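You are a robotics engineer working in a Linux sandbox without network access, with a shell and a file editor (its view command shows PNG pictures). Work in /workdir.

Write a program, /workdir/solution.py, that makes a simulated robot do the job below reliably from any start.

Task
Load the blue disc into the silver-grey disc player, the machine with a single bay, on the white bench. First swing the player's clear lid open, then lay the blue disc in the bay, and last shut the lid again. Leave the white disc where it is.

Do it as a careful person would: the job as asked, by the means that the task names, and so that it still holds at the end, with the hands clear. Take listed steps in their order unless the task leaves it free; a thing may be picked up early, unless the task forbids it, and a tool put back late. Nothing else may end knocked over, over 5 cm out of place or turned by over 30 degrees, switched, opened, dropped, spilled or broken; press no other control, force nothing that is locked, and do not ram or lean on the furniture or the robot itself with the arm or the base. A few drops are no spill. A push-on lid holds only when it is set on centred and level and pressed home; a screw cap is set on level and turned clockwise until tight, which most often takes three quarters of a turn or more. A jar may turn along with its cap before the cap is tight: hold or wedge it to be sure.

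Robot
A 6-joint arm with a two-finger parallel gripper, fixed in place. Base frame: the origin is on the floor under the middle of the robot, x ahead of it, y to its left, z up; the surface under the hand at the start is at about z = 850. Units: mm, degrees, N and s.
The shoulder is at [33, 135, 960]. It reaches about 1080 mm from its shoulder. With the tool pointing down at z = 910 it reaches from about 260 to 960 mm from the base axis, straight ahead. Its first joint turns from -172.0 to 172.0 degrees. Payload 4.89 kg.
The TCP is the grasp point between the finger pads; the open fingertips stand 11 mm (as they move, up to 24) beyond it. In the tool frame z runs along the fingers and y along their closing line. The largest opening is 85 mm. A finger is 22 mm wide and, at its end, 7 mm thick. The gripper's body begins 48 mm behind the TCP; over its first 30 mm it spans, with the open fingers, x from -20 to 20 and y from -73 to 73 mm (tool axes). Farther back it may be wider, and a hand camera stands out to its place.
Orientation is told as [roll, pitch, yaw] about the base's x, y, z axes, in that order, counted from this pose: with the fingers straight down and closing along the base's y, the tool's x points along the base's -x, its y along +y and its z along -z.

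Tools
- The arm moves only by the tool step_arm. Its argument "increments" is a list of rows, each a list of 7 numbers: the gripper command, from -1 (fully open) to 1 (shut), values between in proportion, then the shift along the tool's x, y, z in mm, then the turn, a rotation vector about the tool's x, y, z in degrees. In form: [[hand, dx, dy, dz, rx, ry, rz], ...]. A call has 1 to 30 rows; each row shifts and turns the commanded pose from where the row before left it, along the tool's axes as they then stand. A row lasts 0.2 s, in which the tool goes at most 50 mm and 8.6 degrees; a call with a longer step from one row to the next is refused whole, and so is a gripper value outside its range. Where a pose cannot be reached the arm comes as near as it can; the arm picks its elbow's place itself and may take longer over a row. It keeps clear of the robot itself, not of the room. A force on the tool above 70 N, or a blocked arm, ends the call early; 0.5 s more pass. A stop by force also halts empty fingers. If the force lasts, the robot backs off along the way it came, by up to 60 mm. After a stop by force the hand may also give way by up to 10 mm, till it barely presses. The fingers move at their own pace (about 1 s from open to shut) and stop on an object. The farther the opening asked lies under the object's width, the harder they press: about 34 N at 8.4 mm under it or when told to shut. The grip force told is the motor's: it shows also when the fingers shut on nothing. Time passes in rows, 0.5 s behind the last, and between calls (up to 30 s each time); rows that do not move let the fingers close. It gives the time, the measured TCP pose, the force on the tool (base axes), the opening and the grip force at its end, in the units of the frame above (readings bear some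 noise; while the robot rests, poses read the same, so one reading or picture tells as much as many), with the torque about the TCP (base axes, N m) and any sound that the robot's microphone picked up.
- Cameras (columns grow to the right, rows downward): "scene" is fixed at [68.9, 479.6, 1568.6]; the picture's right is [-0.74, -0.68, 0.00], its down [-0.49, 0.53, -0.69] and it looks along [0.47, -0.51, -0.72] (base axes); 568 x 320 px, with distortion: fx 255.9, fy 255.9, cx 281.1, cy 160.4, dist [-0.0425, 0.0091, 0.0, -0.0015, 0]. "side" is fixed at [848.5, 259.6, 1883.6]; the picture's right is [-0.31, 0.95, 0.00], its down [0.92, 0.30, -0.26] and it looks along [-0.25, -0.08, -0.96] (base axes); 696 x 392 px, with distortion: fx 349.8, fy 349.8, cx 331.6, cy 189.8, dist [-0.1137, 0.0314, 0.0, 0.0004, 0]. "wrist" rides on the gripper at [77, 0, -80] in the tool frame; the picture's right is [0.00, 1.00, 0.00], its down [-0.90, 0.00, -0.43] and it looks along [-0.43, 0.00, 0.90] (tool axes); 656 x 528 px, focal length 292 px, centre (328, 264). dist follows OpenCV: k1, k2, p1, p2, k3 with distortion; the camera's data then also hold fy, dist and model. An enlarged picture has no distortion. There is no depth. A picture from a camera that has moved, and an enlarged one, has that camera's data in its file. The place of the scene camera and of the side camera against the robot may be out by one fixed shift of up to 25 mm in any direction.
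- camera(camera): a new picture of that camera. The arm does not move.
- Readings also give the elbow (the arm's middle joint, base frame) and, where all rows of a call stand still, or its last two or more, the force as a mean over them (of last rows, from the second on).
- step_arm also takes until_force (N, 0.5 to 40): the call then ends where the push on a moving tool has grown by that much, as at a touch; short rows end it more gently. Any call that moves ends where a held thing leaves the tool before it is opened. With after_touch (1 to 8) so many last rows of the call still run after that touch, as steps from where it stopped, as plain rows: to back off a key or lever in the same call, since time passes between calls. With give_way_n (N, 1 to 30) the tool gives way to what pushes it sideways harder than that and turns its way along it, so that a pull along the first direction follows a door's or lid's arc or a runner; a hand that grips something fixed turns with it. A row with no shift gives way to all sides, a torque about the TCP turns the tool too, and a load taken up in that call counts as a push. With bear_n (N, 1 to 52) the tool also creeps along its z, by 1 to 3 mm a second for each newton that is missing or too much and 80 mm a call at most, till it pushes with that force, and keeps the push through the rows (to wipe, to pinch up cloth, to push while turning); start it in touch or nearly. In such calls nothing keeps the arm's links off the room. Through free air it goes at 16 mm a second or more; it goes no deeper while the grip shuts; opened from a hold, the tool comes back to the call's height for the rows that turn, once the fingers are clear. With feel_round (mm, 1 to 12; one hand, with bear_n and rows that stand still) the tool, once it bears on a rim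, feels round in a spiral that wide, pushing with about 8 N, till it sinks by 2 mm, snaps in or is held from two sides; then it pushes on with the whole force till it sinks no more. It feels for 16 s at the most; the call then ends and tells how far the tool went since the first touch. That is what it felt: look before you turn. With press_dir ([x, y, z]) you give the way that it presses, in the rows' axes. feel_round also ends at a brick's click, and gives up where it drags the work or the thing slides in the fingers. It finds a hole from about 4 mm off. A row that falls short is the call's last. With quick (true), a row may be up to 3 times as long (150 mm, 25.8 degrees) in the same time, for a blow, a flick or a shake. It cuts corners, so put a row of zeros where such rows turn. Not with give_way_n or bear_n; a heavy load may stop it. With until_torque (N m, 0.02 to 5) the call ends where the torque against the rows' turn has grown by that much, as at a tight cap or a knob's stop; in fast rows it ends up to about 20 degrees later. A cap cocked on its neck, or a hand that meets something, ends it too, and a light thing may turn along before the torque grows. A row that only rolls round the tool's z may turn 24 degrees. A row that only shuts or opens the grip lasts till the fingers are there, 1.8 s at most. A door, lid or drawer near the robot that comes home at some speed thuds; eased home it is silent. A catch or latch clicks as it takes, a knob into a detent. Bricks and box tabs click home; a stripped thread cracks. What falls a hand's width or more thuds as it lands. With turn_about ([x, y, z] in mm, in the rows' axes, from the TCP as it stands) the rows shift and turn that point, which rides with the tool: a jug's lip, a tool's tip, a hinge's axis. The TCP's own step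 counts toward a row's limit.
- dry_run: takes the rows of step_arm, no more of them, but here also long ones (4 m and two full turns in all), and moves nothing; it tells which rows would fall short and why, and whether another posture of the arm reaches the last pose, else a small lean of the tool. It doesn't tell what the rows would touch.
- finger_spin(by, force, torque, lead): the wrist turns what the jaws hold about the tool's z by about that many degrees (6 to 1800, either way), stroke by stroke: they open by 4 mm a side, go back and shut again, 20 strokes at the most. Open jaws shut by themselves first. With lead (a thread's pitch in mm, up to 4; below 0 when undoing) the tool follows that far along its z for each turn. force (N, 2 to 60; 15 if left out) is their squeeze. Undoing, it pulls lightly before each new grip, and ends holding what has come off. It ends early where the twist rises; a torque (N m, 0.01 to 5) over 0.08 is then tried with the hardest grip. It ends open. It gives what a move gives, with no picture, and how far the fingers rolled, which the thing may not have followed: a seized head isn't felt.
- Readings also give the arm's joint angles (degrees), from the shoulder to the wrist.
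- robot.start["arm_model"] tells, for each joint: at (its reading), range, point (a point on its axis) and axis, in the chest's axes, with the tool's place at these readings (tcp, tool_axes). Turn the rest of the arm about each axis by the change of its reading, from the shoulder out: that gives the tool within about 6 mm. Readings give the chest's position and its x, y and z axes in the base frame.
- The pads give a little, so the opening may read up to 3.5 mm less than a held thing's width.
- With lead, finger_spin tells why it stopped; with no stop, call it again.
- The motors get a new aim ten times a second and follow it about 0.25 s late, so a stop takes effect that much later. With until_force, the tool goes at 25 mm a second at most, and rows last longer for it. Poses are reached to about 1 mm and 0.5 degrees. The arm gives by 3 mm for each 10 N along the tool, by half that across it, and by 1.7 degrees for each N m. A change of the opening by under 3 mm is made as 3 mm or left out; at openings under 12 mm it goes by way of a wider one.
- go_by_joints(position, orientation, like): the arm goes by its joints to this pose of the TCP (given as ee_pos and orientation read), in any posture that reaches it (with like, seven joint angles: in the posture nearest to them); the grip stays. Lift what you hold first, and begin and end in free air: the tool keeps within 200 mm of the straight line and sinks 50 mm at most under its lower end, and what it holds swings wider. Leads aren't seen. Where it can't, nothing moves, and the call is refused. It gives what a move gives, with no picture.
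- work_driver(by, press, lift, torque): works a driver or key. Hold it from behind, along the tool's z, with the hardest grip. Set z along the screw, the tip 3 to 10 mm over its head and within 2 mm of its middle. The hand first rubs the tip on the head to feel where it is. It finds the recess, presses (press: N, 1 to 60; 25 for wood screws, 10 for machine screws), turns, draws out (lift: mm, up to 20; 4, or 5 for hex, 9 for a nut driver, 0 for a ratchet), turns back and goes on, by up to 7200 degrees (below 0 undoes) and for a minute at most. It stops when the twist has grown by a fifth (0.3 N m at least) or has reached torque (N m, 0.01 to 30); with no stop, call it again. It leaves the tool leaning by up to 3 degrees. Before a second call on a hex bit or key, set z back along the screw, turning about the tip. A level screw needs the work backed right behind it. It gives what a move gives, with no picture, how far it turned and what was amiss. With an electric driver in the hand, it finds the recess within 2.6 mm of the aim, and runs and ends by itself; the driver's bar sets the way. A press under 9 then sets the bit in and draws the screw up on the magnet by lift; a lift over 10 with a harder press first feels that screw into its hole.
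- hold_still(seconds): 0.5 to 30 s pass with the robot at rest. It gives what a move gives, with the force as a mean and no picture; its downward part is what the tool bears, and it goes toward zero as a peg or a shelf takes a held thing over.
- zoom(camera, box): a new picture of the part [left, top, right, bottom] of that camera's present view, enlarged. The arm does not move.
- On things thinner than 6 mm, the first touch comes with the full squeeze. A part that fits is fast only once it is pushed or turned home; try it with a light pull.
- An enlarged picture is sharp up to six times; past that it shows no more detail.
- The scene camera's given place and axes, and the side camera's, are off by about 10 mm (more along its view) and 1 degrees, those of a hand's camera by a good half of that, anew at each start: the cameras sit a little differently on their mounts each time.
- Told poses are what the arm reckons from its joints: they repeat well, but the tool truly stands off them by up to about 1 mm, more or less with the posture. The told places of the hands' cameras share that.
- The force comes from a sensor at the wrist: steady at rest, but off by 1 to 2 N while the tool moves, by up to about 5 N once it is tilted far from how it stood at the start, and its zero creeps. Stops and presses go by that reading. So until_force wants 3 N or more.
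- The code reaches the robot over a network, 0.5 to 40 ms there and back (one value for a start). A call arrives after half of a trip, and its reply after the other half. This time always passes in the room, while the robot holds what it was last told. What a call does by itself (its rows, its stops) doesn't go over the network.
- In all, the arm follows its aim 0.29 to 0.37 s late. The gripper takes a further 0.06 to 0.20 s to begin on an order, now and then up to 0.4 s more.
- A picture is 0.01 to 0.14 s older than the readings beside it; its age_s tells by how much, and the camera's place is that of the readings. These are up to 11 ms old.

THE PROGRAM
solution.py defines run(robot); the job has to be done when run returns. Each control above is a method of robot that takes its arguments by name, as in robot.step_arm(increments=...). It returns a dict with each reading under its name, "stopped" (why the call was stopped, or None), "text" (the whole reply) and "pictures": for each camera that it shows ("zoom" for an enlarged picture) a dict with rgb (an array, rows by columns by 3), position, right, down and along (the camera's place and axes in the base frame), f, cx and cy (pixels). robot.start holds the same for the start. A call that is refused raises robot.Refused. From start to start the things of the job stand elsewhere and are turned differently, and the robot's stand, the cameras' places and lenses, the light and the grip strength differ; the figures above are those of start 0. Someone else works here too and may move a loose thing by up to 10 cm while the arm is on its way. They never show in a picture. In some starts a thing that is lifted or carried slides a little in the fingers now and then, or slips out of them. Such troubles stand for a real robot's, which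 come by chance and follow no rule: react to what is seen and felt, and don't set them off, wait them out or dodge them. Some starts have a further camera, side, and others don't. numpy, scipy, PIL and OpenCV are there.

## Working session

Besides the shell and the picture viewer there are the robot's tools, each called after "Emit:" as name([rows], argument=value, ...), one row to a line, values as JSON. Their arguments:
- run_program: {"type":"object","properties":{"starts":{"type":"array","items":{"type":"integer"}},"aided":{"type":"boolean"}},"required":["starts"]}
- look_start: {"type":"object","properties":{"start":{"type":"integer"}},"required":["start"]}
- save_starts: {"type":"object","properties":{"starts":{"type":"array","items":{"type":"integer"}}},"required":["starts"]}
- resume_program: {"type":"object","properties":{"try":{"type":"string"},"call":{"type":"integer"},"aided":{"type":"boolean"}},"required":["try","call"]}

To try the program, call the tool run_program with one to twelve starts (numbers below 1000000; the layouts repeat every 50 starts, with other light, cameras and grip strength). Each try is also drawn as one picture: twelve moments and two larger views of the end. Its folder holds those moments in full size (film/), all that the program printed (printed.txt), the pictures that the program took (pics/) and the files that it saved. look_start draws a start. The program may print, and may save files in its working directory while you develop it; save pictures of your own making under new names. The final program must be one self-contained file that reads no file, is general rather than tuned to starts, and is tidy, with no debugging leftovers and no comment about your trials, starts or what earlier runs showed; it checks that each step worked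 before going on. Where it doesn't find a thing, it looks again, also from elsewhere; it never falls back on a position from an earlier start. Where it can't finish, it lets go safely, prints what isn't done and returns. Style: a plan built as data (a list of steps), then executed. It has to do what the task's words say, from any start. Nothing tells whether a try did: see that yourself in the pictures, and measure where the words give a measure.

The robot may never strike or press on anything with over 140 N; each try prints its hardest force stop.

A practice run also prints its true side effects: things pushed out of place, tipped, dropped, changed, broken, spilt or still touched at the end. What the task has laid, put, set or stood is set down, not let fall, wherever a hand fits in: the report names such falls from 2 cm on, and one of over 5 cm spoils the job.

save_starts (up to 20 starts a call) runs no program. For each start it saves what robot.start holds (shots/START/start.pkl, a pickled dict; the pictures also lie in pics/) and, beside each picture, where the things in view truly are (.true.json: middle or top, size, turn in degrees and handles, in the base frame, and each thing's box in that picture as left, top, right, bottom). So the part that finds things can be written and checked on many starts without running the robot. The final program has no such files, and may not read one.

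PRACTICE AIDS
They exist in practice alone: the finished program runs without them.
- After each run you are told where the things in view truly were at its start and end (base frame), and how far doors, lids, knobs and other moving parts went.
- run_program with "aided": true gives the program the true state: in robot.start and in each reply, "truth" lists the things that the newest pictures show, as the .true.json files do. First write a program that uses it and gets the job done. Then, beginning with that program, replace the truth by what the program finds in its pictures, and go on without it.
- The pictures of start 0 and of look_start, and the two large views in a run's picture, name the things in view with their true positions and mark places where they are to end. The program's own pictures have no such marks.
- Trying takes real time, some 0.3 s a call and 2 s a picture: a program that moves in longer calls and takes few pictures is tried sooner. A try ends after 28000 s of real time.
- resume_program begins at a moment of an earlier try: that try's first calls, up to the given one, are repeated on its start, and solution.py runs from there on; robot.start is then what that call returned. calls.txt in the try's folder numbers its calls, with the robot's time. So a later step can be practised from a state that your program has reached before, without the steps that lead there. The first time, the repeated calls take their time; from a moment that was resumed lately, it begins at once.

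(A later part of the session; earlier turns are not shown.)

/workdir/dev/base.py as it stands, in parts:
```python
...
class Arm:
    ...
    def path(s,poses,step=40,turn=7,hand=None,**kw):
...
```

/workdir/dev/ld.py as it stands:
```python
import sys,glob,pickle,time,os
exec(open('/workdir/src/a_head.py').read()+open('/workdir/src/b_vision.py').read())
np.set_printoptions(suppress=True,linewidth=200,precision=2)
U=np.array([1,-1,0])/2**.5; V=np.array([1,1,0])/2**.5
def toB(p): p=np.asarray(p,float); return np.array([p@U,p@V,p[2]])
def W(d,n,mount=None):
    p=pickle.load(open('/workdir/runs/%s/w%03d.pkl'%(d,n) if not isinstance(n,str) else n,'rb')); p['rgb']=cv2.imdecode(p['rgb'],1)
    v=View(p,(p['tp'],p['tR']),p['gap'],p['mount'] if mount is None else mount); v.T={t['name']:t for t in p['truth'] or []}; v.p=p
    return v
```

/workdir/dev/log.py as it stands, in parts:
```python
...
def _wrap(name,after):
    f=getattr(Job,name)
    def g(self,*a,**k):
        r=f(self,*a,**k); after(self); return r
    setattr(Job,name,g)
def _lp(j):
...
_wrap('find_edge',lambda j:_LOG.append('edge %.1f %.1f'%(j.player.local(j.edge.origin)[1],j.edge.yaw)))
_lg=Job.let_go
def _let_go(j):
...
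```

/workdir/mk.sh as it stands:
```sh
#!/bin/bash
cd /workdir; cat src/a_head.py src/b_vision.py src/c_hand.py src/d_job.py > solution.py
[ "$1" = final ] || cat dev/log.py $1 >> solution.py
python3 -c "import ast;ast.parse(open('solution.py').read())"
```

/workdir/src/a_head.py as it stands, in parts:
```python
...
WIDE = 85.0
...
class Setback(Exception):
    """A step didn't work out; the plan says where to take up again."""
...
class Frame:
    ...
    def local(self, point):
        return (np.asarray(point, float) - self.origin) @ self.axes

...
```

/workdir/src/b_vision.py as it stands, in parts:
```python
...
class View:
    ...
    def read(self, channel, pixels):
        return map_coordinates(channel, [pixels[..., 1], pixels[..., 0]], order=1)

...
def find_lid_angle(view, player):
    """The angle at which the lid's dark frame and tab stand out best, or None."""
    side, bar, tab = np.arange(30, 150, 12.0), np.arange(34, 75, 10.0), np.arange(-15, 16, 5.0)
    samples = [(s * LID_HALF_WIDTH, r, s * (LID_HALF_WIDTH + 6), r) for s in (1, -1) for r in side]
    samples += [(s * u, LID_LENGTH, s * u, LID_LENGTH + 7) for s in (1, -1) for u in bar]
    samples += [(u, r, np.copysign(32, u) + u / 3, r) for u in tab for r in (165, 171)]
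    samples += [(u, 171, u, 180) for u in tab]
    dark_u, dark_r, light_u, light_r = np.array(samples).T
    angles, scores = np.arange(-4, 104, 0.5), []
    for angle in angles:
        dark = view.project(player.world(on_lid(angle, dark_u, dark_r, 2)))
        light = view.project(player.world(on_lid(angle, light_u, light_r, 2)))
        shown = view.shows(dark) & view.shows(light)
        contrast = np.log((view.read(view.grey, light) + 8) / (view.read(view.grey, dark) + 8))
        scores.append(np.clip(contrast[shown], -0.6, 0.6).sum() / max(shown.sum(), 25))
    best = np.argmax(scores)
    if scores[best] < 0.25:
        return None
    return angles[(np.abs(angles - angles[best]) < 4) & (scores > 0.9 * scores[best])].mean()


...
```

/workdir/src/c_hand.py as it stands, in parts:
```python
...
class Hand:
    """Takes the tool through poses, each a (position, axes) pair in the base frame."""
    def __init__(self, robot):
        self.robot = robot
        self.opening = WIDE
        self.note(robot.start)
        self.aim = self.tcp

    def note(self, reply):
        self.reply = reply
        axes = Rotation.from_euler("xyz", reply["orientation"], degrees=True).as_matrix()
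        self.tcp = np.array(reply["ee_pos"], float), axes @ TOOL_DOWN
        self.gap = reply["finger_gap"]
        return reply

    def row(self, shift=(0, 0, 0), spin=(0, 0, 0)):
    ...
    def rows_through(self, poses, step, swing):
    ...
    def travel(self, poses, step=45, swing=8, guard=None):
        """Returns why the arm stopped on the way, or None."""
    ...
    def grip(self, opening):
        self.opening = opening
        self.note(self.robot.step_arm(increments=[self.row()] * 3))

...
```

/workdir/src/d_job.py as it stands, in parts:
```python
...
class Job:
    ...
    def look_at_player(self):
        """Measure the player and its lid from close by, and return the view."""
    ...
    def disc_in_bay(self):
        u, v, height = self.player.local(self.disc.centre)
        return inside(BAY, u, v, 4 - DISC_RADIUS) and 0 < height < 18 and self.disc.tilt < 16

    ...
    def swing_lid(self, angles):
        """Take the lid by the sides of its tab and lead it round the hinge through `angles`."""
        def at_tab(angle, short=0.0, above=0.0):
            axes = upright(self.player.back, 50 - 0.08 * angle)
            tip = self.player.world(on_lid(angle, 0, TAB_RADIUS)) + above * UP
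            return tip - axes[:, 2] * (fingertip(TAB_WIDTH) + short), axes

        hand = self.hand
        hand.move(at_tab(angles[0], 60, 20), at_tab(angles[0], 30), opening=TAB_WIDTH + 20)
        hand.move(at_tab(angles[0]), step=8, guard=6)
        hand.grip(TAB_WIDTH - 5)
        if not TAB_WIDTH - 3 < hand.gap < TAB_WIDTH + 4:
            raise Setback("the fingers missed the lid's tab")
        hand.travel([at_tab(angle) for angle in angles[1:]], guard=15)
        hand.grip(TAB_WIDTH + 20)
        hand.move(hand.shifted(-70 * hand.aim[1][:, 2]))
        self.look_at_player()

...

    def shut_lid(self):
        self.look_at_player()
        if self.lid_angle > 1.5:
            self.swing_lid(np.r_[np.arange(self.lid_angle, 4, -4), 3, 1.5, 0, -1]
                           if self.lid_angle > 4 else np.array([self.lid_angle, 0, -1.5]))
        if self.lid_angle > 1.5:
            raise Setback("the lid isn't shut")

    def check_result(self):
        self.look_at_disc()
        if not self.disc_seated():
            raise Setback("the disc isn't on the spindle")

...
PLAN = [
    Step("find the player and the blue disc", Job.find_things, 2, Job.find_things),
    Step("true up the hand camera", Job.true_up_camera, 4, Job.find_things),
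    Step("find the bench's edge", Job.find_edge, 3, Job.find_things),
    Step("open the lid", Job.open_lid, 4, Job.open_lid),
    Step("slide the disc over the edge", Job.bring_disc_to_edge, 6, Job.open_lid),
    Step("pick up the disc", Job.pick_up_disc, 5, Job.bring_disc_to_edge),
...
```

```bash
cd /workdir && python3 - <<'E'
s=open('src/b_vision.py').read()
s=s.replace('''    return angles[(np.abs(angles - angles[best]) < 4) & (scores > 0.9 * scores[best])].mean()''','''    angle = angles[(np.abs(angles - angles[best]) < 4) & (scores > 0.9 * scores[best])].mean()
    return angle if angle > 2.5 else 0.0''')
open('src/b_vision.py','w').write(s)
s=open('src/c_hand.py').read()
s=s.replace('''        self.opening = WIDE
        self.note''','''        self.opening = WIDE
        self.sounds = ""
        self.note''').replace('''        self.gap = reply["finger_gap"]
''','''        self.gap = reply["finger_gap"]
        self.sounds += str(reply.get("heard") or "")
''')
open('src/c_hand.py','w').write(s)
s=open('src/d_job.py').read()
a=s.index('    def shut_lid'); b=s.index('    def check_result')
s=s[:a]+'''    def shut_lid(self):
        self.look_at_player()
        for home in (-1.0, -1.6):
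            self.hand.sounds = ""
            self.swing_lid(np.r_[np.arange(self.lid_angle, 3, -4), min(self.lid_angle, 1.5), home])
            if "click" in self.hand.sounds:
                break
        if self.lid_angle > 0:
            raise Setback("the lid isn't shut")

'''+s[b:]
s=s.replace('''        hand.travel([at_tab(angle) for angle in angles[1:]], guard=15)
''','''        hand.travel([at_tab(angle) for angle in angles[1:]], guard=15)
''')
open('src/d_job.py','w').write(s)
s=open('dev/log.py').read()
s=s.replace("_lg=Job.let_go","PLAN=[s._replace(action=getattr(Job,s.action.__name__),take_up_at=getattr(Job,s.take_up_at.__name__)) for s in PLAN]\n_lg=Job.let_go").replace("    setattr(Job,name,g)","    g.__name__=name; setattr(Job,name,g)")
open('dev/log.py','w').write(s)
E
./mk.sh
```

```text
(no output)
```

Emit:
run_program(starts=[10,11,12,13,14,15,16,17,18,19,20,21], aided=true)

```text
start 10: the program ran to its end; ended at 148 s after 97 calls; force stops 0; side effects: none; picture: runs/015_start10/film.png
truly, at the start (base frame, mm): player lid middle [764.0, 269.0, 936.0], turned to -0.0 degrees (shut 0.0, open 100.0); master disc middle [644.0, -39.0, 851.0], turned 53.0 degrees; player bay top [767.0, 273.0, 910.0], turned -45.0 degrees; copier start button middle [484.0, 371.0, 928.0], slid to -0.0 (shut 0.0, open 3.0); player play button middle [646.0, 222.0, 913.0], slid to -0.0 (shut 0.0, open 3.0); player skip button middle [681.0, 186.0, 913.0], slid to -0.0 (shut 0.0, open 3.0); player stop button middle [716.0, 151.0, 913.0], slid to -0.0 (shut 0.0, open 3.0); blank disc middle [329.0, 258.0, 851.0], turned -45.0 degrees
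truly, at the end (base frame, mm): player lid middle [764.0, 269.0, 936.0], turned to -0.0 degrees (shut 0.0, open 100.0); master disc middle [767.0, 272.0, 919.0], turned 81.0 degrees; player bay top [767.0, 273.0, 910.0], turned -45.0 degrees; player skip button middle [681.0, 186.0, 913.0], slid to -0.0 (shut 0.0, open 3.0); player stop button middle [716.0, 151.0, 913.0], slid to -0.0 (shut 0.0, open 3.0); player play button middle [646.0, 222.0, 913.0], slid to -0.0 (shut 0.0, open 3.0); disc player middle [781.0, 216.0, 891.0], turned -45.0 degrees; player power switch middle [872.0, 175.0, 916.0], slid to 0.0 (shut 0.0, open 14.0); player mains cord middle [910.0, 321.0, 876.0]; copier start button middle [484.0, 371.0, 928.0], slid to -0.0 (shut 0.0, open 3.0); disc copy lid middle [562.0, 474.0, 951.0], turned to -0.0 degrees (shut 0.0, open 100.0); player mains plug middle [997.0, 326.0, 905.0], turned -45.0 degrees
truly, parts that move: player lid turns from 0 (shut) to 100 (open) degrees: -0 at the start, -0 to 96.1 on the way, -0 at the end; copier start button slides from 0 (shut) to 3 (open) mm: -0 at the start, -0 to -0 on the way, -0 at the end; player play button slides from 0 (shut) to 3 (open) mm: -0 at the start, -0 to -0 on the way, -0 at the end; player skip button slides from 0 (shut) to 3 (open) mm: -0 at the start, -0 to -0 on the way, -0 at the end; player stop button slides from 0 (shut) to 3 (open) mm: -0 at the start, -0 to -0 on the way, -0 at the end; player power switch slides from 0 (shut) to 14 (open) mm: 0 at the start, 0 to 0 on the way, 0 at the end; store bench second drawer slides from 0 (shut) to 360 (open) mm: 0 at the start, 0 to 0 on the way, 0 at the end; disc copy lid turns from 0 (shut) to 100 (open) degrees: -0 at the start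, -0 to -0 on the way, -0 at the end
The blue disc is in the player and the lid is shut.

start 11: the program ran to its end; ended at 148 s after 97 calls; force stops 0; side effects: none; picture: runs/015_start11/film.png
truly, at the start (base frame, mm): player lid middle [800.0, 234.0, 936.0], turned to -0.0 degrees (shut 0.0, open 100.0); master disc middle [588.0, -6.0, 851.0], turned 135.0 degrees; player bay top [803.0, 237.0, 910.0], turned -45.0 degrees; copier power switch middle [357.0, 494.0, 931.0], slid to 0.0 (shut 0.0, open 14.0); copier start button middle [520.0, 336.0, 928.0], slid to -0.0 (shut 0.0, open 3.0); blank disc middle [364.0, 223.0, 851.0], turned -45.0 degrees
truly, at the end (base frame, mm): player lid middle [800.0, 234.0, 936.0], turned to -0.0 degrees (shut 0.0, open 100.0); master disc middle [803.0, 236.0, 919.0], turned 159.0 degrees; player bay top [803.0, 237.0, 910.0], turned -45.0 degrees; player skip button middle [716.0, 151.0, 913.0], slid to -0.0 (shut 0.0, open 3.0); player stop button middle [752.0, 115.0, 913.0], slid to -0.0 (shut 0.0, open 3.0); player play button middle [681.0, 186.0, 913.0], slid to -0.0 (shut 0.0, open 3.0); disc player middle [817.0, 180.0, 891.0], turned -45.0 degrees; player power switch middle [907.0, 139.0, 916.0], slid to 0.0 (shut 0.0, open 14.0); player mains cord middle [946.0, 285.0, 876.0]; copier start button middle [520.0, 336.0, 928.0], slid to -0.0 (shut 0.0, open 3.0); disc copy lid middle [598.0, 438.0, 951.0], turned to -0.0 degrees (shut 0.0, open 100.0); player mains plug middle [1033.0, 290.0, 905.0], turned -45.0 degrees
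truly, parts that move: player lid turns from 0 (shut) to 100 (open) degrees: -0 at the start, -0 to 95.4 on the way, -0 at the end; copier power switch slides from 0 (shut) to 14 (open) mm: 0 at the start, 0 to 0 on the way, 0 at the end; copier start button slides from 0 (shut) to 3 (open) mm: -0 at the start, -0 to -0 on the way, -0 at the end; player stop button slides from 0 (shut) to 3 (open) mm: -0 at the start, -0 to -0 on the way, -0 at the end; player skip button slides from 0 (shut) to 3 (open) mm: -0 at the start, -0 to -0 on the way, -0 at the end; player play button slides from 0 (shut) to 3 (open) mm: -0 at the start, -0 to -0 on the way, -0 at the end; store bench second drawer slides from 0 (shut) to 360 (open) mm: 0 at the start, 0 to 0 on the way, 0 at the end; player power switch slides from 0 (shut) to 14 (open) mm: 0 at the start, 0 to 0 on the way, 0 at the end
The blue disc is in the player and the lid is shut.

start 12: the program ran to its end; ended at 146 s after 100 calls; force stops 0; side effects: none; picture: runs/015_start12/film.png
truly, at the start (base frame, mm): player lid middle [799.0, 163.0, 936.0], turned to -0.0 degrees (shut 0.0, open 100.0); master disc middle [459.0, -23.0, 851.0], turned -79.0 degrees; player bay top [803.0, 166.0, 910.0], turned -45.0 degrees
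truly, at the end (base frame, mm): player lid middle [799.0, 164.0, 936.0], turned to -0.0 degrees (shut 0.0, open 100.0); master disc middle [803.0, 167.0, 919.0], turned -53.0 degrees; player bay top [803.0, 167.0, 910.0], turned -45.0 degrees; player skip button middle [716.0, 80.0, 913.0], slid to -0.0 (shut 0.0, open 3.0); player stop button middle [752.0, 45.0, 913.0], slid to -0.0 (shut 0.0, open 3.0); player play button middle [681.0, 116.0, 913.0], slid to -0.0 (shut 0.0, open 3.0); disc player middle [817.0, 110.0, 891.0], turned -45.0 degrees; player power switch middle [907.0, 69.0, 916.0], slid to 0.0 (shut 0.0, open 14.0); player mains cord middle [946.0, 215.0, 876.0]; copier start button middle [520.0, 265.0, 928.0], slid to -0.0 (shut 0.0, open 3.0); disc copy lid middle [598.0, 368.0, 951.0], turned to -0.0 degrees (shut 0.0, open 100.0); player mains plug middle [1033.0, 220.0, 905.0], turned -45.0 degrees
truly, parts that move: player lid turns from 0 (shut) to 100 (open) degrees: -0 at the start, -0 to 97 on the way, -0 at the end; copier start button slides from 0 (shut) to 3 (open) mm: -0 at the start, -0 to -0 on the way, -0 at the end; player play button slides from 0 (shut) to 3 (open) mm: -0 at the start, -0 to -0 on the way, -0 at the end; player skip button slides from 0 (shut) to 3 (open) mm: -0 at the start, -0 to -0 on the way, -0 at the end; player stop button slides from 0 (shut) to 3 (open) mm: -0 at the start, -0 to -0 on the way, -0 at the end; store bench second drawer slides from 0 (shut) to 360 (open) mm: 0 at the start, 0 to 0 on the way, 0 at the end; disc copy lid turns from 0 (shut) to 100 (open) degrees: -0 at the start, -0 to -0 on the way, -0 at the end; disc master lid turns from 0 (shut) to 100 (open) degrees: -0 at the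 start, -0 to -0 on the way, -0 at the end
The blue disc is in the player and the lid is shut.

start 13: the program ran to its end; ended at 179 s after 128 calls; force stops 0; side effects: none; picture: runs/015_start13/film.png
truly, at the start (base frame, mm): player lid middle [835.0, 270.0, 936.0], turned to -0.0 degrees (shut 0.0, open 100.0); master disc middle [585.0, 129.0, 851.0], turned -144.0 degrees; player bay top [838.0, 273.0, 910.0], turned -45.0 degrees
truly, at the end (base frame, mm): player lid middle [835.0, 270.0, 936.0], turned to -0.0 degrees (shut 0.0, open 100.0); master disc middle [838.0, 273.0, 919.0], turned -110.0 degrees; player bay top [838.0, 273.0, 910.0], turned -45.0 degrees; player skip button middle [752.0, 186.0, 913.0], slid to -0.0 (shut 0.0, open 3.0); player stop button middle [787.0, 151.0, 913.0], slid to -0.0 (shut 0.0, open 3.0); player play button middle [716.0, 222.0, 913.0], slid to -0.0 (shut 0.0, open 3.0); disc player middle [852.0, 216.0, 891.0], turned -45.0 degrees; player power switch middle [943.0, 175.0, 916.0], slid to 0.0 (shut 0.0, open 14.0); player mains cord middle [981.0, 321.0, 876.0]; copier start button middle [555.0, 371.0, 928.0], slid to -0.0 (shut 0.0, open 3.0); disc copy lid middle [633.0, 474.0, 951.0], turned to -0.0 degrees (shut 0.0, open 100.0); player mains plug middle [1068.0, 326.0, 905.0], turned -45.0 degrees
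truly, parts that move: player lid turns from 0 (shut) to 100 (open) degrees: -0 at the start, -0 to 94.2 on the way, -0 at the end; player play button slides from 0 (shut) to 3 (open) mm: -0 at the start, -0 to -0 on the way, -0 at the end; player skip button slides from 0 (shut) to 3 (open) mm: -0 at the start, -0 to -0 on the way, -0 at the end; player stop button slides from 0 (shut) to 3 (open) mm: -0 at the start, -0 to -0 on the way, -0 at the end; copier start button slides from 0 (shut) to 3 (open) mm: -0 at the start, -0 to -0 on the way, -0 at the end; disc copy lid turns from 0 (shut) to 100 (open) degrees: -0 at the start, -0 to -0 on the way, -0 at the end; store bench second drawer slides from 0 (shut) to 360 (open) mm: 0 at the start, 0 to 0 on the way, 0 at the end; player power switch slides from 0 (shut) to 14 (open) mm: 0 at the start, 0 to 0 on the way, 0 at the end
w21 disc [-7.4 -2.7 10.2] tilt 10.2 err [-1.2 -0.5 -0.8]
The blue disc is in the player and the lid is shut.

start 14: the program ran to its end; ended at 149 s after 98 calls; force stops 0; side effects: none; picture: runs/015_start14/film.png
truly, at the start (base frame, mm): player lid middle [800.0, 305.0, 936.0], turned to -0.0 degrees (shut 0.0, open 100.0); master disc middle [649.0, -42.0, 851.0], turned 104.0 degrees; player bay top [803.0, 308.0, 910.0], turned -45.0 degrees
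truly, at the end (base frame, mm): player lid middle [800.0, 305.0, 936.0], turned to -0.0 degrees (shut 0.0, open 100.0); master disc middle [803.0, 308.0, 919.0], turned 129.0 degrees; player bay top [803.0, 308.0, 910.0], turned -45.0 degrees; player skip button middle [716.0, 221.0, 913.0], slid to -0.0 (shut 0.0, open 3.0); player stop button middle [752.0, 186.0, 913.0], slid to -0.0 (shut 0.0, open 3.0); player play button middle [681.0, 257.0, 913.0], slid to -0.0 (shut 0.0, open 3.0); disc player middle [817.0, 251.0, 891.0], turned -45.0 degrees; player power switch middle [907.0, 210.0, 916.0], slid to 0.0 (shut 0.0, open 14.0); player mains cord middle [946.0, 356.0, 876.0]; copier start button middle [520.0, 407.0, 928.0], slid to -0.0 (shut 0.0, open 3.0); disc copy lid middle [598.0, 509.0, 951.0], turned to -0.0 degrees (shut 0.0, open 100.0); player mains plug middle [1033.0, 361.0, 905.0], turned -45.0 degrees
truly, parts that move: player lid turns from 0 (shut) to 100 (open) degrees: -0 at the start, -0 to 95.3 on the way, -0 at the end; player stop button slides from 0 (shut) to 3 (open) mm: -0 at the start, -0 to -0 on the way, -0 at the end; player skip button slides from 0 (shut) to 3 (open) mm: -0 at the start, -0 to -0 on the way, -0 at the end; player play button slides from 0 (shut) to 3 (open) mm: -0 at the start, -0 to -0 on the way, -0 at the end; player power switch slides from 0 (shut) to 14 (open) mm: 0 at the start, 0 to 0 on the way, 0 at the end; store bench second drawer slides from 0 (shut) to 360 (open) mm: 0 at the start, 0 to 0 on the way, 0 at the end; copier start button slides from 0 (shut) to 3 (open) mm: -0 at the start, -0 to -0 on the way, -0 at the end; disc copy lid turns from 0 (shut) to 100 (open) degrees: -0 at the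 start, -0 to -0 on the way, -0 at the end
w18 disc [-3.2  4.8 12. ] tilt 10.7 err [0.1 0.1 0. ]
The blue disc is in the player and the lid is shut.

start 15: the program ran to its end; ended at 148 s after 97 calls; force stops 0; side effects: none; picture: runs/015_start15/film.png
truly, at the start (base frame, mm): player lid middle [835.0, 270.0, 936.0], turned to -0.0 degrees (shut 0.0, open 100.0); master disc middle [676.0, 20.0, 851.0], turned -102.0 degrees; player bay top [838.0, 273.0, 910.0], turned -45.0 degrees
truly, at the end (base frame, mm): player lid middle [835.0, 270.0, 936.0], turned to -0.0 degrees (shut 0.0, open 100.0); master disc middle [838.0, 272.0, 919.0], turned -78.0 degrees; player bay top [838.0, 273.0, 910.0], turned -45.0 degrees; player skip button middle [752.0, 186.0, 913.0], slid to -0.0 (shut 0.0, open 3.0); player stop button middle [787.0, 151.0, 913.0], slid to -0.0 (shut 0.0, open 3.0); player play button middle [716.0, 222.0, 913.0], slid to -0.0 (shut 0.0, open 3.0); disc player middle [852.0, 216.0, 891.0], turned -45.0 degrees; player power switch middle [942.0, 175.0, 916.0], slid to -0.0 (shut 0.0, open 14.0); player mains cord middle [981.0, 321.0, 876.0]; copier start button middle [555.0, 371.0, 928.0], slid to -0.0 (shut 0.0, open 3.0); disc copy lid middle [633.0, 474.0, 951.0], turned to -0.0 degrees (shut 0.0, open 100.0); player mains plug middle [1068.0, 326.0, 905.0], turned -45.0 degrees
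truly, parts that move: player lid turns from 0 (shut) to 100 (open) degrees: -0 at the start, -0 to 95.9 on the way, -0 at the end; player stop button slides from 0 (shut) to 3 (open) mm: -0 at the start, -0 to -0 on the way, -0 at the end; player skip button slides from 0 (shut) to 3 (open) mm: -0 at the start, -0 to -0 on the way, -0 at the end; player play button slides from 0 (shut) to 3 (open) mm: -0 at the start, -0 to -0 on the way, -0 at the end; player power switch slides from 0 (shut) to 14 (open) mm: 0 at the start, 0 to 0 on the way, -0 at the end; copier start button slides from 0 (shut) to 3 (open) mm: -0 at the start, -0 to -0 on the way, -0 at the end; store bench second drawer slides from 0 (shut) to 360 (open) mm: 0 at the start, 0 to 0 on the way, 0 at the end; disc copy lid turns from 0 (shut) to 100 (open) degrees: -0 at the start, -0 to -0 on the way, -0 at the end
The blue disc is in the player and the lid is shut.

start 16: the program ran to its end; ended at 152 s after 104 calls; force stops 0; side effects: none; picture: runs/015_start16/film.png
truly, at the start (base frame, mm): player lid middle [764.0, 269.0, 936.0], turned to -0.0 degrees (shut 0.0, open 100.0); master disc middle [553.0, 65.0, 851.0], turned -108.0 degrees; player bay top [767.0, 273.0, 910.0], turned -45.0 degrees; player play button middle [646.0, 222.0, 913.0], slid to -0.0 (shut 0.0, open 3.0); copier start button middle [484.0, 371.0, 928.0], slid to -0.0 (shut 0.0, open 3.0); player skip button middle [681.0, 186.0, 913.0], slid to -0.0 (shut 0.0, open 3.0)
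truly, at the end (base frame, mm): player lid middle [764.0, 269.0, 936.0], turned to -0.0 degrees (shut 0.0, open 100.0); master disc middle [767.0, 273.0, 919.0], turned -83.0 degrees; player bay top [767.0, 273.0, 910.0], turned -45.0 degrees; player skip button middle [681.0, 186.0, 913.0], slid to -0.0 (shut 0.0, open 3.0); player stop button middle [716.0, 151.0, 913.0], slid to -0.0 (shut 0.0, open 3.0); player play button middle [646.0, 222.0, 913.0], slid to -0.0 (shut 0.0, open 3.0); disc player middle [781.0, 216.0, 891.0], turned -45.0 degrees; player power switch middle [872.0, 175.0, 916.0], slid to 0.0 (shut 0.0, open 14.0); player mains cord middle [910.0, 321.0, 876.0]; copier start button middle [484.0, 371.0, 928.0], slid to -0.0 (shut 0.0, open 3.0); disc copy lid middle [562.0, 474.0, 951.0], turned to -0.0 degrees (shut 0.0, open 100.0); player mains plug middle [997.0, 326.0, 905.0], turned -45.0 degrees
truly, parts that move: player lid turns from 0 (shut) to 100 (open) degrees: -0 at the start, -0 to 95.6 on the way, -0 at the end; player play button slides from 0 (shut) to 3 (open) mm: -0 at the start, -0 to -0 on the way, -0 at the end; copier start button slides from 0 (shut) to 3 (open) mm: -0 at the start, -0 to -0 on the way, -0 at the end; player skip button slides from 0 (shut) to 3 (open) mm: -0 at the start, -0 to -0 on the way, -0 at the end; player stop button slides from 0 (shut) to 3 (open) mm: -0 at the start, -0 to -0 on the way, -0 at the end; player power switch slides from 0 (shut) to 14 (open) mm: 0 at the start, 0 to 0 on the way, 0 at the end; store bench second drawer slides from 0 (shut) to 360 (open) mm: 0 at the start, 0 to 0 on the way, 0 at the end; disc copy lid turns from 0 (shut) to 100 (open) degrees: -0 at the start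, -0 to -0 on the way, -0 at the end
w19 disc [-2.2  4.1 10.1] tilt 10.6 err [ 0.5  1.4 -0.9]
The blue disc is in the player and the lid is shut.

start 17: the program ran to its end; ended at 195 s after 130 calls; force stops 0; side effects: none; picture: runs/015_start17/film.png
truly, at the start (base frame, mm): player lid middle [799.0, 234.0, 936.0], turned to -0.0 degrees (shut 0.0, open 100.0); master disc middle [574.0, 142.0, 851.0], turned 48.0 degrees; player bay top [802.0, 237.0, 910.0], turned -45.0 degrees
truly, at the end (base frame, mm): player lid middle [799.0, 234.0, 936.0], turned to -0.0 degrees (shut 0.0, open 100.0); master disc middle [803.0, 237.0, 919.0], turned 71.0 degrees; player bay top [803.0, 237.0, 910.0], turned -45.0 degrees; player skip button middle [716.0, 151.0, 913.0], slid to -0.0 (shut 0.0, open 3.0); player stop button middle [752.0, 116.0, 913.0], slid to -0.0 (shut 0.0, open 3.0); player play button middle [681.0, 186.0, 913.0], slid to -0.0 (shut 0.0, open 3.0); disc player middle [817.0, 181.0, 891.0], turned -45.0 degrees; player power switch middle [907.0, 140.0, 916.0], slid to 0.0 (shut 0.0, open 14.0); player mains cord middle [946.0, 286.0, 876.0]; copier start button middle [520.0, 336.0, 928.0], slid to -0.0 (shut 0.0, open 3.0); disc copy lid middle [598.0, 438.0, 951.0], turned to -0.0 degrees (shut 0.0, open 100.0); player mains plug middle [1033.0, 291.0, 905.0], turned -45.0 degrees
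truly, parts that move: player lid turns from 0 (shut) to 100 (open) degrees: -0 at the start, -0 to 94.8 on the way, -0 at the end; player play button slides from 0 (shut) to 3 (open) mm: -0 at the start, -0 to -0 on the way, -0 at the end; player skip button slides from 0 (shut) to 3 (open) mm: -0 at the start, -0 to -0 on the way, -0 at the end; player stop button slides from 0 (shut) to 3 (open) mm: -0 at the start, -0 to -0 on the way, -0 at the end; copier start button slides from 0 (shut) to 3 (open) mm: -0 at the start, -0 to -0 on the way, -0 at the end; disc copy lid turns from 0 (shut) to 100 (open) degrees: -0 at the start, -0 to -0 on the way, -0 at the end; player power switch slides from 0 (shut) to 14 (open) mm: 0 at the start, 0 to 0 on the way, 0 at the end; store bench second drawer slides from 0 (shut) to 360 (open) mm: 0 at the start, 0 to 0 on the way, 0 at the end
w21 disc [-6.3  7.5 10.7] tilt 10.8 err [-1.3 -1.3 -0.3]
w22 disc [-3.3  2.5 11. ] tilt 10.5 err [-1.6 -1.3 -0. ]
The blue disc is in the player and the lid is shut.

start 18: the program ran to its end; ended at 165 s after 113 calls; force stops 0; side effects: none; picture: runs/015_start18/film.png
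truly, at the start (base frame, mm): player lid middle [799.0, 234.0, 936.0], turned to -0.0 degrees (shut 0.0, open 100.0); master disc middle [732.0, -156.0, 851.0], turned -25.0 degrees; player bay top [802.0, 237.0, 910.0], turned -45.0 degrees
truly, at the end (base frame, mm): player lid middle [800.0, 234.0, 936.0], turned to -0.0 degrees (shut 0.0, open 100.0); master disc middle [802.0, 237.0, 919.0], turned 1.0 degrees; player bay top [803.0, 237.0, 910.0], turned -45.0 degrees; player skip button middle [716.0, 151.0, 913.0], slid to -0.0 (shut 0.0, open 3.0); player stop button middle [752.0, 116.0, 913.0], slid to -0.0 (shut 0.0, open 3.0); player play button middle [681.0, 186.0, 913.0], slid to -0.0 (shut 0.0, open 3.0); disc player middle [817.0, 181.0, 891.0], turned -45.0 degrees; player power switch middle [907.0, 140.0, 916.0], slid to 0.0 (shut 0.0, open 14.0); player mains cord middle [946.0, 286.0, 876.0]; copier start button middle [520.0, 336.0, 928.0], slid to -0.0 (shut 0.0, open 3.0); disc copy lid middle [598.0, 438.0, 951.0], turned to -0.0 degrees (shut 0.0, open 100.0); player mains plug middle [1033.0, 291.0, 905.0], turned -45.0 degrees
truly, parts that move: player lid turns from 0 (shut) to 100 (open) degrees: -0 at the start, -0 to 96.2 on the way, -0 at the end; player stop button slides from 0 (shut) to 3 (open) mm: -0 at the start, -0 to -0 on the way, -0 at the end; player skip button slides from 0 (shut) to 3 (open) mm: -0 at the start, -0 to -0 on the way, -0 at the end; player power switch slides from 0 (shut) to 14 (open) mm: 0 at the start, 0 to 0 on the way, 0 at the end; player play button slides from 0 (shut) to 3 (open) mm: -0 at the start, -0 to -0 on the way, -0 at the end; store bench third drawer slides from 0 (shut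) to 360 (open) mm: 0 at the start, 0 to 0 on the way, 0 at the end; store bench second drawer slides from 0 (shut) to 360 (open) mm: 0 at the start, 0 to 0 on the way, 0 at the end; copier start button slides from 0 (shut) to 3 (open) mm: -0 at the start, -0 to -0 on the way, -0 at the end
w21 disc [-3.1  2.6 11.3] tilt 10.5 err [-1.2  0.8  0.3]
The blue disc is in the player and the lid is shut.

start 19: the program ran to its end; ended at 157 s after 104 calls; force stops 0; side effects: none; picture: runs/015_start19/film.png
truly, at the start (base frame, mm): player lid middle [835.0, 198.0, 936.0], turned to -0.0 degrees (shut 0.0, open 100.0); master disc middle [750.0, -123.0, 851.0], turned -81.0 degrees; player bay top [838.0, 202.0, 910.0], turned -45.0 degrees
truly, at the end (base frame, mm): player lid middle [835.0, 198.0, 936.0], turned to -0.0 degrees (shut 0.0, open 100.0); master disc middle [839.0, 201.0, 919.0], turned -55.0 degrees; player bay top [838.0, 202.0, 910.0], turned -45.0 degrees; player skip button middle [752.0, 115.0, 913.0], slid to -0.0 (shut 0.0, open 3.0); player stop button middle [787.0, 80.0, 913.0], slid to -0.0 (shut 0.0, open 3.0); player play button middle [716.0, 151.0, 913.0], slid to -0.0 (shut 0.0, open 3.0); disc player middle [852.0, 145.0, 891.0], turned -45.0 degrees; player power switch middle [943.0, 104.0, 916.0], slid to 0.0 (shut 0.0, open 14.0); player mains cord middle [981.0, 250.0, 876.0]; copier start button middle [555.0, 301.0, 928.0], slid to -0.0 (shut 0.0, open 3.0); disc copy lid middle [633.0, 403.0, 951.0], turned to -0.0 degrees (shut 0.0, open 100.0); player mains plug middle [1068.0, 255.0, 905.0], turned -45.0 degrees
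truly, parts that move: player lid turns from 0 (shut) to 100 (open) degrees: -0 at the start, -0 to 96.8 on the way, -0 at the end; player stop button slides from 0 (shut) to 3 (open) mm: -0 at the start, -0 to -0 on the way, -0 at the end; player skip button slides from 0 (shut) to 3 (open) mm: -0 at the start, -0 to -0 on the way, -0 at the end; player play button slides from 0 (shut) to 3 (open) mm: -0 at the start, -0 to -0 on the way, -0 at the end; player power switch slides from 0 (shut) to 14 (open) mm: 0 at the start, 0 to 0 on the way, 0 at the end; store bench second drawer slides from 0 (shut) to 360 (open) mm: 0 at the start, 0 to 0 on the way, 0 at the end; copier start button slides from 0 (shut) to 3 (open) mm: -0 at the start, -0 to -0 on the way, -0 at the end; store bench third drawer slides from 0 (shut) to 360 (open) mm: 0 at the start, 0 to 0 on the way, 0 at the end
w19 disc [-6.2  8.4 11.7] tilt 10.6 err [-0.1 -0.   0.7]
The blue disc is in the player and the lid is shut.

start 20: the program ran to its end; ended at 147 s after 97 calls; force stops 0; side effects: none; picture: runs/015_start20/film.png
truly, at the start (base frame, mm): player lid middle [835.0, 198.0, 936.0], turned to -0.0 degrees (shut 0.0, open 100.0); master disc middle [707.0, -143.0, 851.0], turned -52.0 degrees; player bay top [838.0, 202.0, 910.0], turned -45.0 degrees
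truly, at the end (base frame, mm): player lid middle [835.0, 198.0, 936.0], turned to -0.0 degrees (shut 0.0, open 100.0); master disc middle [839.0, 201.0, 919.0], turned -27.0 degrees; player bay top [838.0, 202.0, 910.0], turned -45.0 degrees; player skip button middle [752.0, 115.0, 913.0], slid to -0.0 (shut 0.0, open 3.0); player stop button middle [787.0, 80.0, 913.0], slid to -0.0 (shut 0.0, open 3.0); player play button middle [716.0, 151.0, 913.0], slid to -0.0 (shut 0.0, open 3.0); disc player middle [852.0, 145.0, 891.0], turned -45.0 degrees; player power switch middle [943.0, 104.0, 916.0], slid to 0.0 (shut 0.0, open 14.0); player mains cord middle [981.0, 250.0, 876.0]; copier start button middle [555.0, 301.0, 928.0], slid to -0.0 (shut 0.0, open 3.0); disc copy lid middle [633.0, 403.0, 951.0], turned to -0.0 degrees (shut 0.0, open 100.0); player mains plug middle [1068.0, 255.0, 905.0], turned -45.0 degrees
truly, parts that move: player lid turns from 0 (shut) to 100 (open) degrees: -0 at the start, -0 to 96.9 on the way, -0 at the end; player stop button slides from 0 (shut) to 3 (open) mm: -0 at the start, -0 to -0 on the way, -0 at the end; player skip button slides from 0 (shut) to 3 (open) mm: -0 at the start, -0 to -0 on the way, -0 at the end; player play button slides from 0 (shut) to 3 (open) mm: -0 at the start, -0 to -0 on the way, -0 at the end; player power switch slides from 0 (shut) to 14 (open) mm: 0 at the start, 0 to 0 on the way, 0 at the end; store bench second drawer slides from 0 (shut) to 360 (open) mm: 0 at the start, 0 to 0 on the way, 0 at the end; copier start button slides from 0 (shut) to 3 (open) mm: -0 at the start, -0 to -0 on the way, -0 at the end; store bench third drawer slides from 0 (shut) to 360 (open) mm: 0 at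 the start, 0 to 0 on the way, 0 at the end
The blue disc is in the player and the lid is shut.

start 21: the program ran to its end; ended at 136 s after 88 calls; force stops 0; side effects: none; picture: runs/015_start21/film.png
truly, at the start (base frame, mm): player lid middle [799.0, 234.0, 936.0], turned to -0.0 degrees (shut 0.0, open 100.0); master disc middle [558.0, -50.0, 851.0], turned -127.0 degrees; player bay top [802.0, 237.0, 910.0], turned -45.0 degrees; copier start button middle [520.0, 336.0, 928.0], slid to -0.0 (shut 0.0, open 3.0); player play button middle [681.0, 186.0, 913.0], slid to -0.0 (shut 0.0, open 3.0); disc copy lid middle [598.0, 438.0, 951.0], turned to -0.0 degrees (shut 0.0, open 100.0); blank disc middle [364.0, 223.0, 851.0], turned -45.0 degrees; player skip button middle [716.0, 151.0, 913.0], slid to -0.0 (shut 0.0, open 3.0)
truly, at the end (base frame, mm): player lid middle [800.0, 234.0, 936.0], turned to -0.0 degrees (shut 0.0, open 100.0); master disc middle [803.0, 237.0, 919.0], turned -101.0 degrees; player bay top [803.0, 237.0, 910.0], turned -45.0 degrees; player skip button middle [716.0, 151.0, 913.0], slid to -0.0 (shut 0.0, open 3.0); player stop button middle [752.0, 116.0, 913.0], slid to -0.0 (shut 0.0, open 3.0); player play button middle [681.0, 186.0, 913.0], slid to -0.0 (shut 0.0, open 3.0); disc player middle [817.0, 181.0, 891.0], turned -45.0 degrees; player power switch middle [907.0, 140.0, 916.0], slid to 0.0 (shut 0.0, open 14.0); player mains cord middle [946.0, 286.0, 876.0]; copier start button middle [520.0, 336.0, 928.0], slid to -0.0 (shut 0.0, open 3.0); disc copy lid middle [598.0, 438.0, 951.0], turned to -0.0 degrees (shut 0.0, open 100.0); player mains plug middle [1033.0,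 291.0, 905.0], turned -45.0 degrees
truly, parts that move: player lid turns from 0 (shut) to 100 (open) degrees: -0 at the start, -0 to 96.4 on the way, -0 at the end; copier start button slides from 0 (shut) to 3 (open) mm: -0 at the start, -0 to -0 on the way, -0 at the end; player play button slides from 0 (shut) to 3 (open) mm: -0 at the start, -0 to -0 on the way, -0 at the end; disc copy lid turns from 0 (shut) to 100 (open) degrees: -0 at the start, -0 to -0 on the way, -0 at the end; player skip button slides from 0 (shut) to 3 (open) mm: -0 at the start, -0 to -0 on the way, -0 at the end; player stop button slides from 0 (shut) to 3 (open) mm: -0 at the start, -0 to -0 on the way, -0 at the end; store bench second drawer slides from 0 (shut) to 360 (open) mm: 0 at the start, 0 to 0 on the way, 0 at the end; player power switch slides from 0 (shut) to 14 (open) mm: 0 at the start, 0 to 0 on the way, 0 at the end
The blue disc is in the player and the lid is shut.
```

```bash
cd /workdir && cat > dev/sum.py <<'E'
exec(open('/workdir/dev/ld.py').read())
import re
for d in sorted(sum((glob.glob('/workdir/runs/'+a+'_start*') for a in sys.argv[1:]),[]),key=lambda s:int(s.split('start')[1])):
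    L=open(d+'/log.txt').read().splitlines()
    pe=[np.array(re.search(r'err \[(.*)\]',l).group(1).split(),float) for l in L if ' lid ' in l and 'err' in l]
    de=[np.array(re.search(r'err \[(.*)\]',l).group(1).split(),float) for l in L if ' disc ' in l and 'err' in l]
    hist={}
    for f in sorted(glob.glob(d+'/w*.pkl')):
        p=pickle.load(open(f,'rb'))
        for t in p['truth'] or []:
            if t['name'] in('master disc','blank disc','player bay'):
                c=toB(t.get('centre',t.get('top')))[:2]; h=hist.setdefault(t['name'],[])
                if not h or np.linalg.norm(h[-1][1]-c)>3: h.append((int(f[-7:-4]),c.round().astype(int)))
    print(os.path.basename(d),'P',np.abs(pe).max(0) if pe else '','D',np.abs(de).max(0) if de else '',[l for l in L if l.startswith('edge')],'|',' '.join('%s:%s'%(k[:2],','.join('%d%s'%(n,c) for n,c in h[:4])) for k,h in hist.items() if len(h)>1))
E
python3 dev/sum.py 014 015
```

```text
014_start8 P [0.7 1.5] D [0.8 0.6 0.9] [] | ma:1[245 376],17[344 378],19[346 318],21[348 313]
014_start9 P [0.7 1.6] D [0.7 0.6 1. ] [] | ma:1[666 475],15[596 476],17[598 372],19[599 363]
015_start10 P [0.6 0.9] D [0.9 1.4 1. ] ['edge -440.8 -44.8'] | ma:1[483 428],15[486 327],17[487 313],19[350 735]
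015_start11 P [0.3 0.9] D [0.2 1.6 1. ] ['edge -440.2 -44.9'] | ma:1[420 412],15[424 330],17[425 313],19[401 735]
015_start12 P [0.8 1.4] D [0.3 1.9 1.3] ['edge -440.4 -45.0'] | ma:1[341 308],16[395 310],18[395 265],20[450 686]
015_start13 P [0.9 1.2] D [1.6 0.9 1.8] ['edge -440.0 -44.8'] | ma:1[322 505],15[350 506],17[355 378],19[355 363]
015_start14 P [0.5 0.5] D [0.6 0.5 0.4] ['edge -439.6 -44.9'] | ma:1[489 429],16[490 367],18[346 791],19[350 786]
015_start15 P [0.5 0.2] D [0.9 0.8 1.4] ['edge -440.6 -44.8'] | ma:1[464 492],15[467 377],17[469 363],19[400 785]
015_start16 P [0.8 0.9] D [0.6 2.1 1.6] ['edge -440.6 -45.0'] | ma:1[345 437],15[348 324],17[348 313],19[347 739]
015_start17 P [1.4 1. ] D [2.  1.7 1. ] ['edge -439.7 -44.9'] | ma:1[305 506],15[346 508],17[351 333],19[353 313]
015_start18 P [1.7 1.2] D [1.4 1.2 0.4] ['edge -440.6 -45.0'] | ma:1[628 407],15[593 408],17[595 318],19[596 312]
015_start19 P [0.4 1.2] D [0.4 0.4 0.7] ['edge -439.7 -44.8'] | ma:1[617 443],15[621 324],17[622 313],19[444 744]
015_start20 P [2.4 0.3] D [2.  1.3 1.1] ['edge -441.3 -45.0'] | ma:1[601 399],15[603 320],17[602 311],19[451 735]
015_start21 P [1.3 0.8] D [1.  0.5 0.4] ['edge -440.1 -45.0'] | ma:1[430 359],15[431 316],17[401 735]
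```

```bash
cd /workdir && cat > dev/drop.py <<'E'

# ================= dev: deliberate drops to exercise the recovery
_D={'left':DROPS if 'DROPS' in globals() else 4,'at':None,'rng':None}
_tr=Hand.travel
def _travel(self,poses,step=45,swing=8,guard=None):
    if _D['at'] is None: return _tr(self,poses,step,swing,guard)
    rows=self.rows_through(poses,step,swing)
    if _D['at']>=len(rows):
        _D['at']-=len(rows); return _tr(self,poses,step,swing,guard)
    k=_D['at']; _D['at']=None; rows=rows[:k+2]
    for r in rows[k:]: r[0]=-1.
    self.note(self.robot.step_arm(increments=rows+[[-0.2,0,0,0,0,0,0]]*2))
    self.grip(0); self.aim=self.tcp
    t=None
    for c in ('wrist','scene','side'):
        try: t=t or {x['name']:x for x in self.robot.camera(camera=c).get('truth') or []}.get('master disc')
        except Exception: pass
    j=_D['job']
    print('DROP',_D['k'],t and (j.player.local(t['centre']).round(),t['tilt']),'gap',self.gap)
    return 'dropped'
Hand.travel=_travel
_lay=Job.lay_disc_in_bay
def lay_disc_in_bay(j):
    _D['job']=j
    if _D['rng'] is None: _D['rng']=np.random.default_rng(int(j.mount[0]*1000)%10000+SEED)
    if _D['left']>0 and not j.disc_in_bay():
        _D['left']-=1; _D['arm']=True
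    _lay(j)
_mv=Hand.move
def _move(self,*poses,**kw):
    if _D.get('arm') and len(poses)==3 and kw=={'step':30}:
        _D['arm']=False; _D['k']=_D['at']=int(_D['rng'].integers(*KRANGE))
    _mv(self,*poses,**kw)
Hand.move=_move
PLAN=[s._replace(action=lay_disc_in_bay,tries=12) if s.action is _lay else s for s in PLAN]
E
cat > dev/d1.py <<'E'
SEED=0; KRANGE=(0,10)
E
cat dev/drop.py >> dev/d1.py; sed -i 's/Step("slide the disc over the edge", Job.bring_disc_to_edge, 6/Step("slide the disc over the edge", Job.bring_disc_to_edge, 2/' src/d_job.py; ./mk.sh dev/d1.py; sed -i 's/Job.bring_disc_to_edge, 2/Job.bring_disc_to_edge, 6/' src/d_job.py
```

```text
(no output)
```

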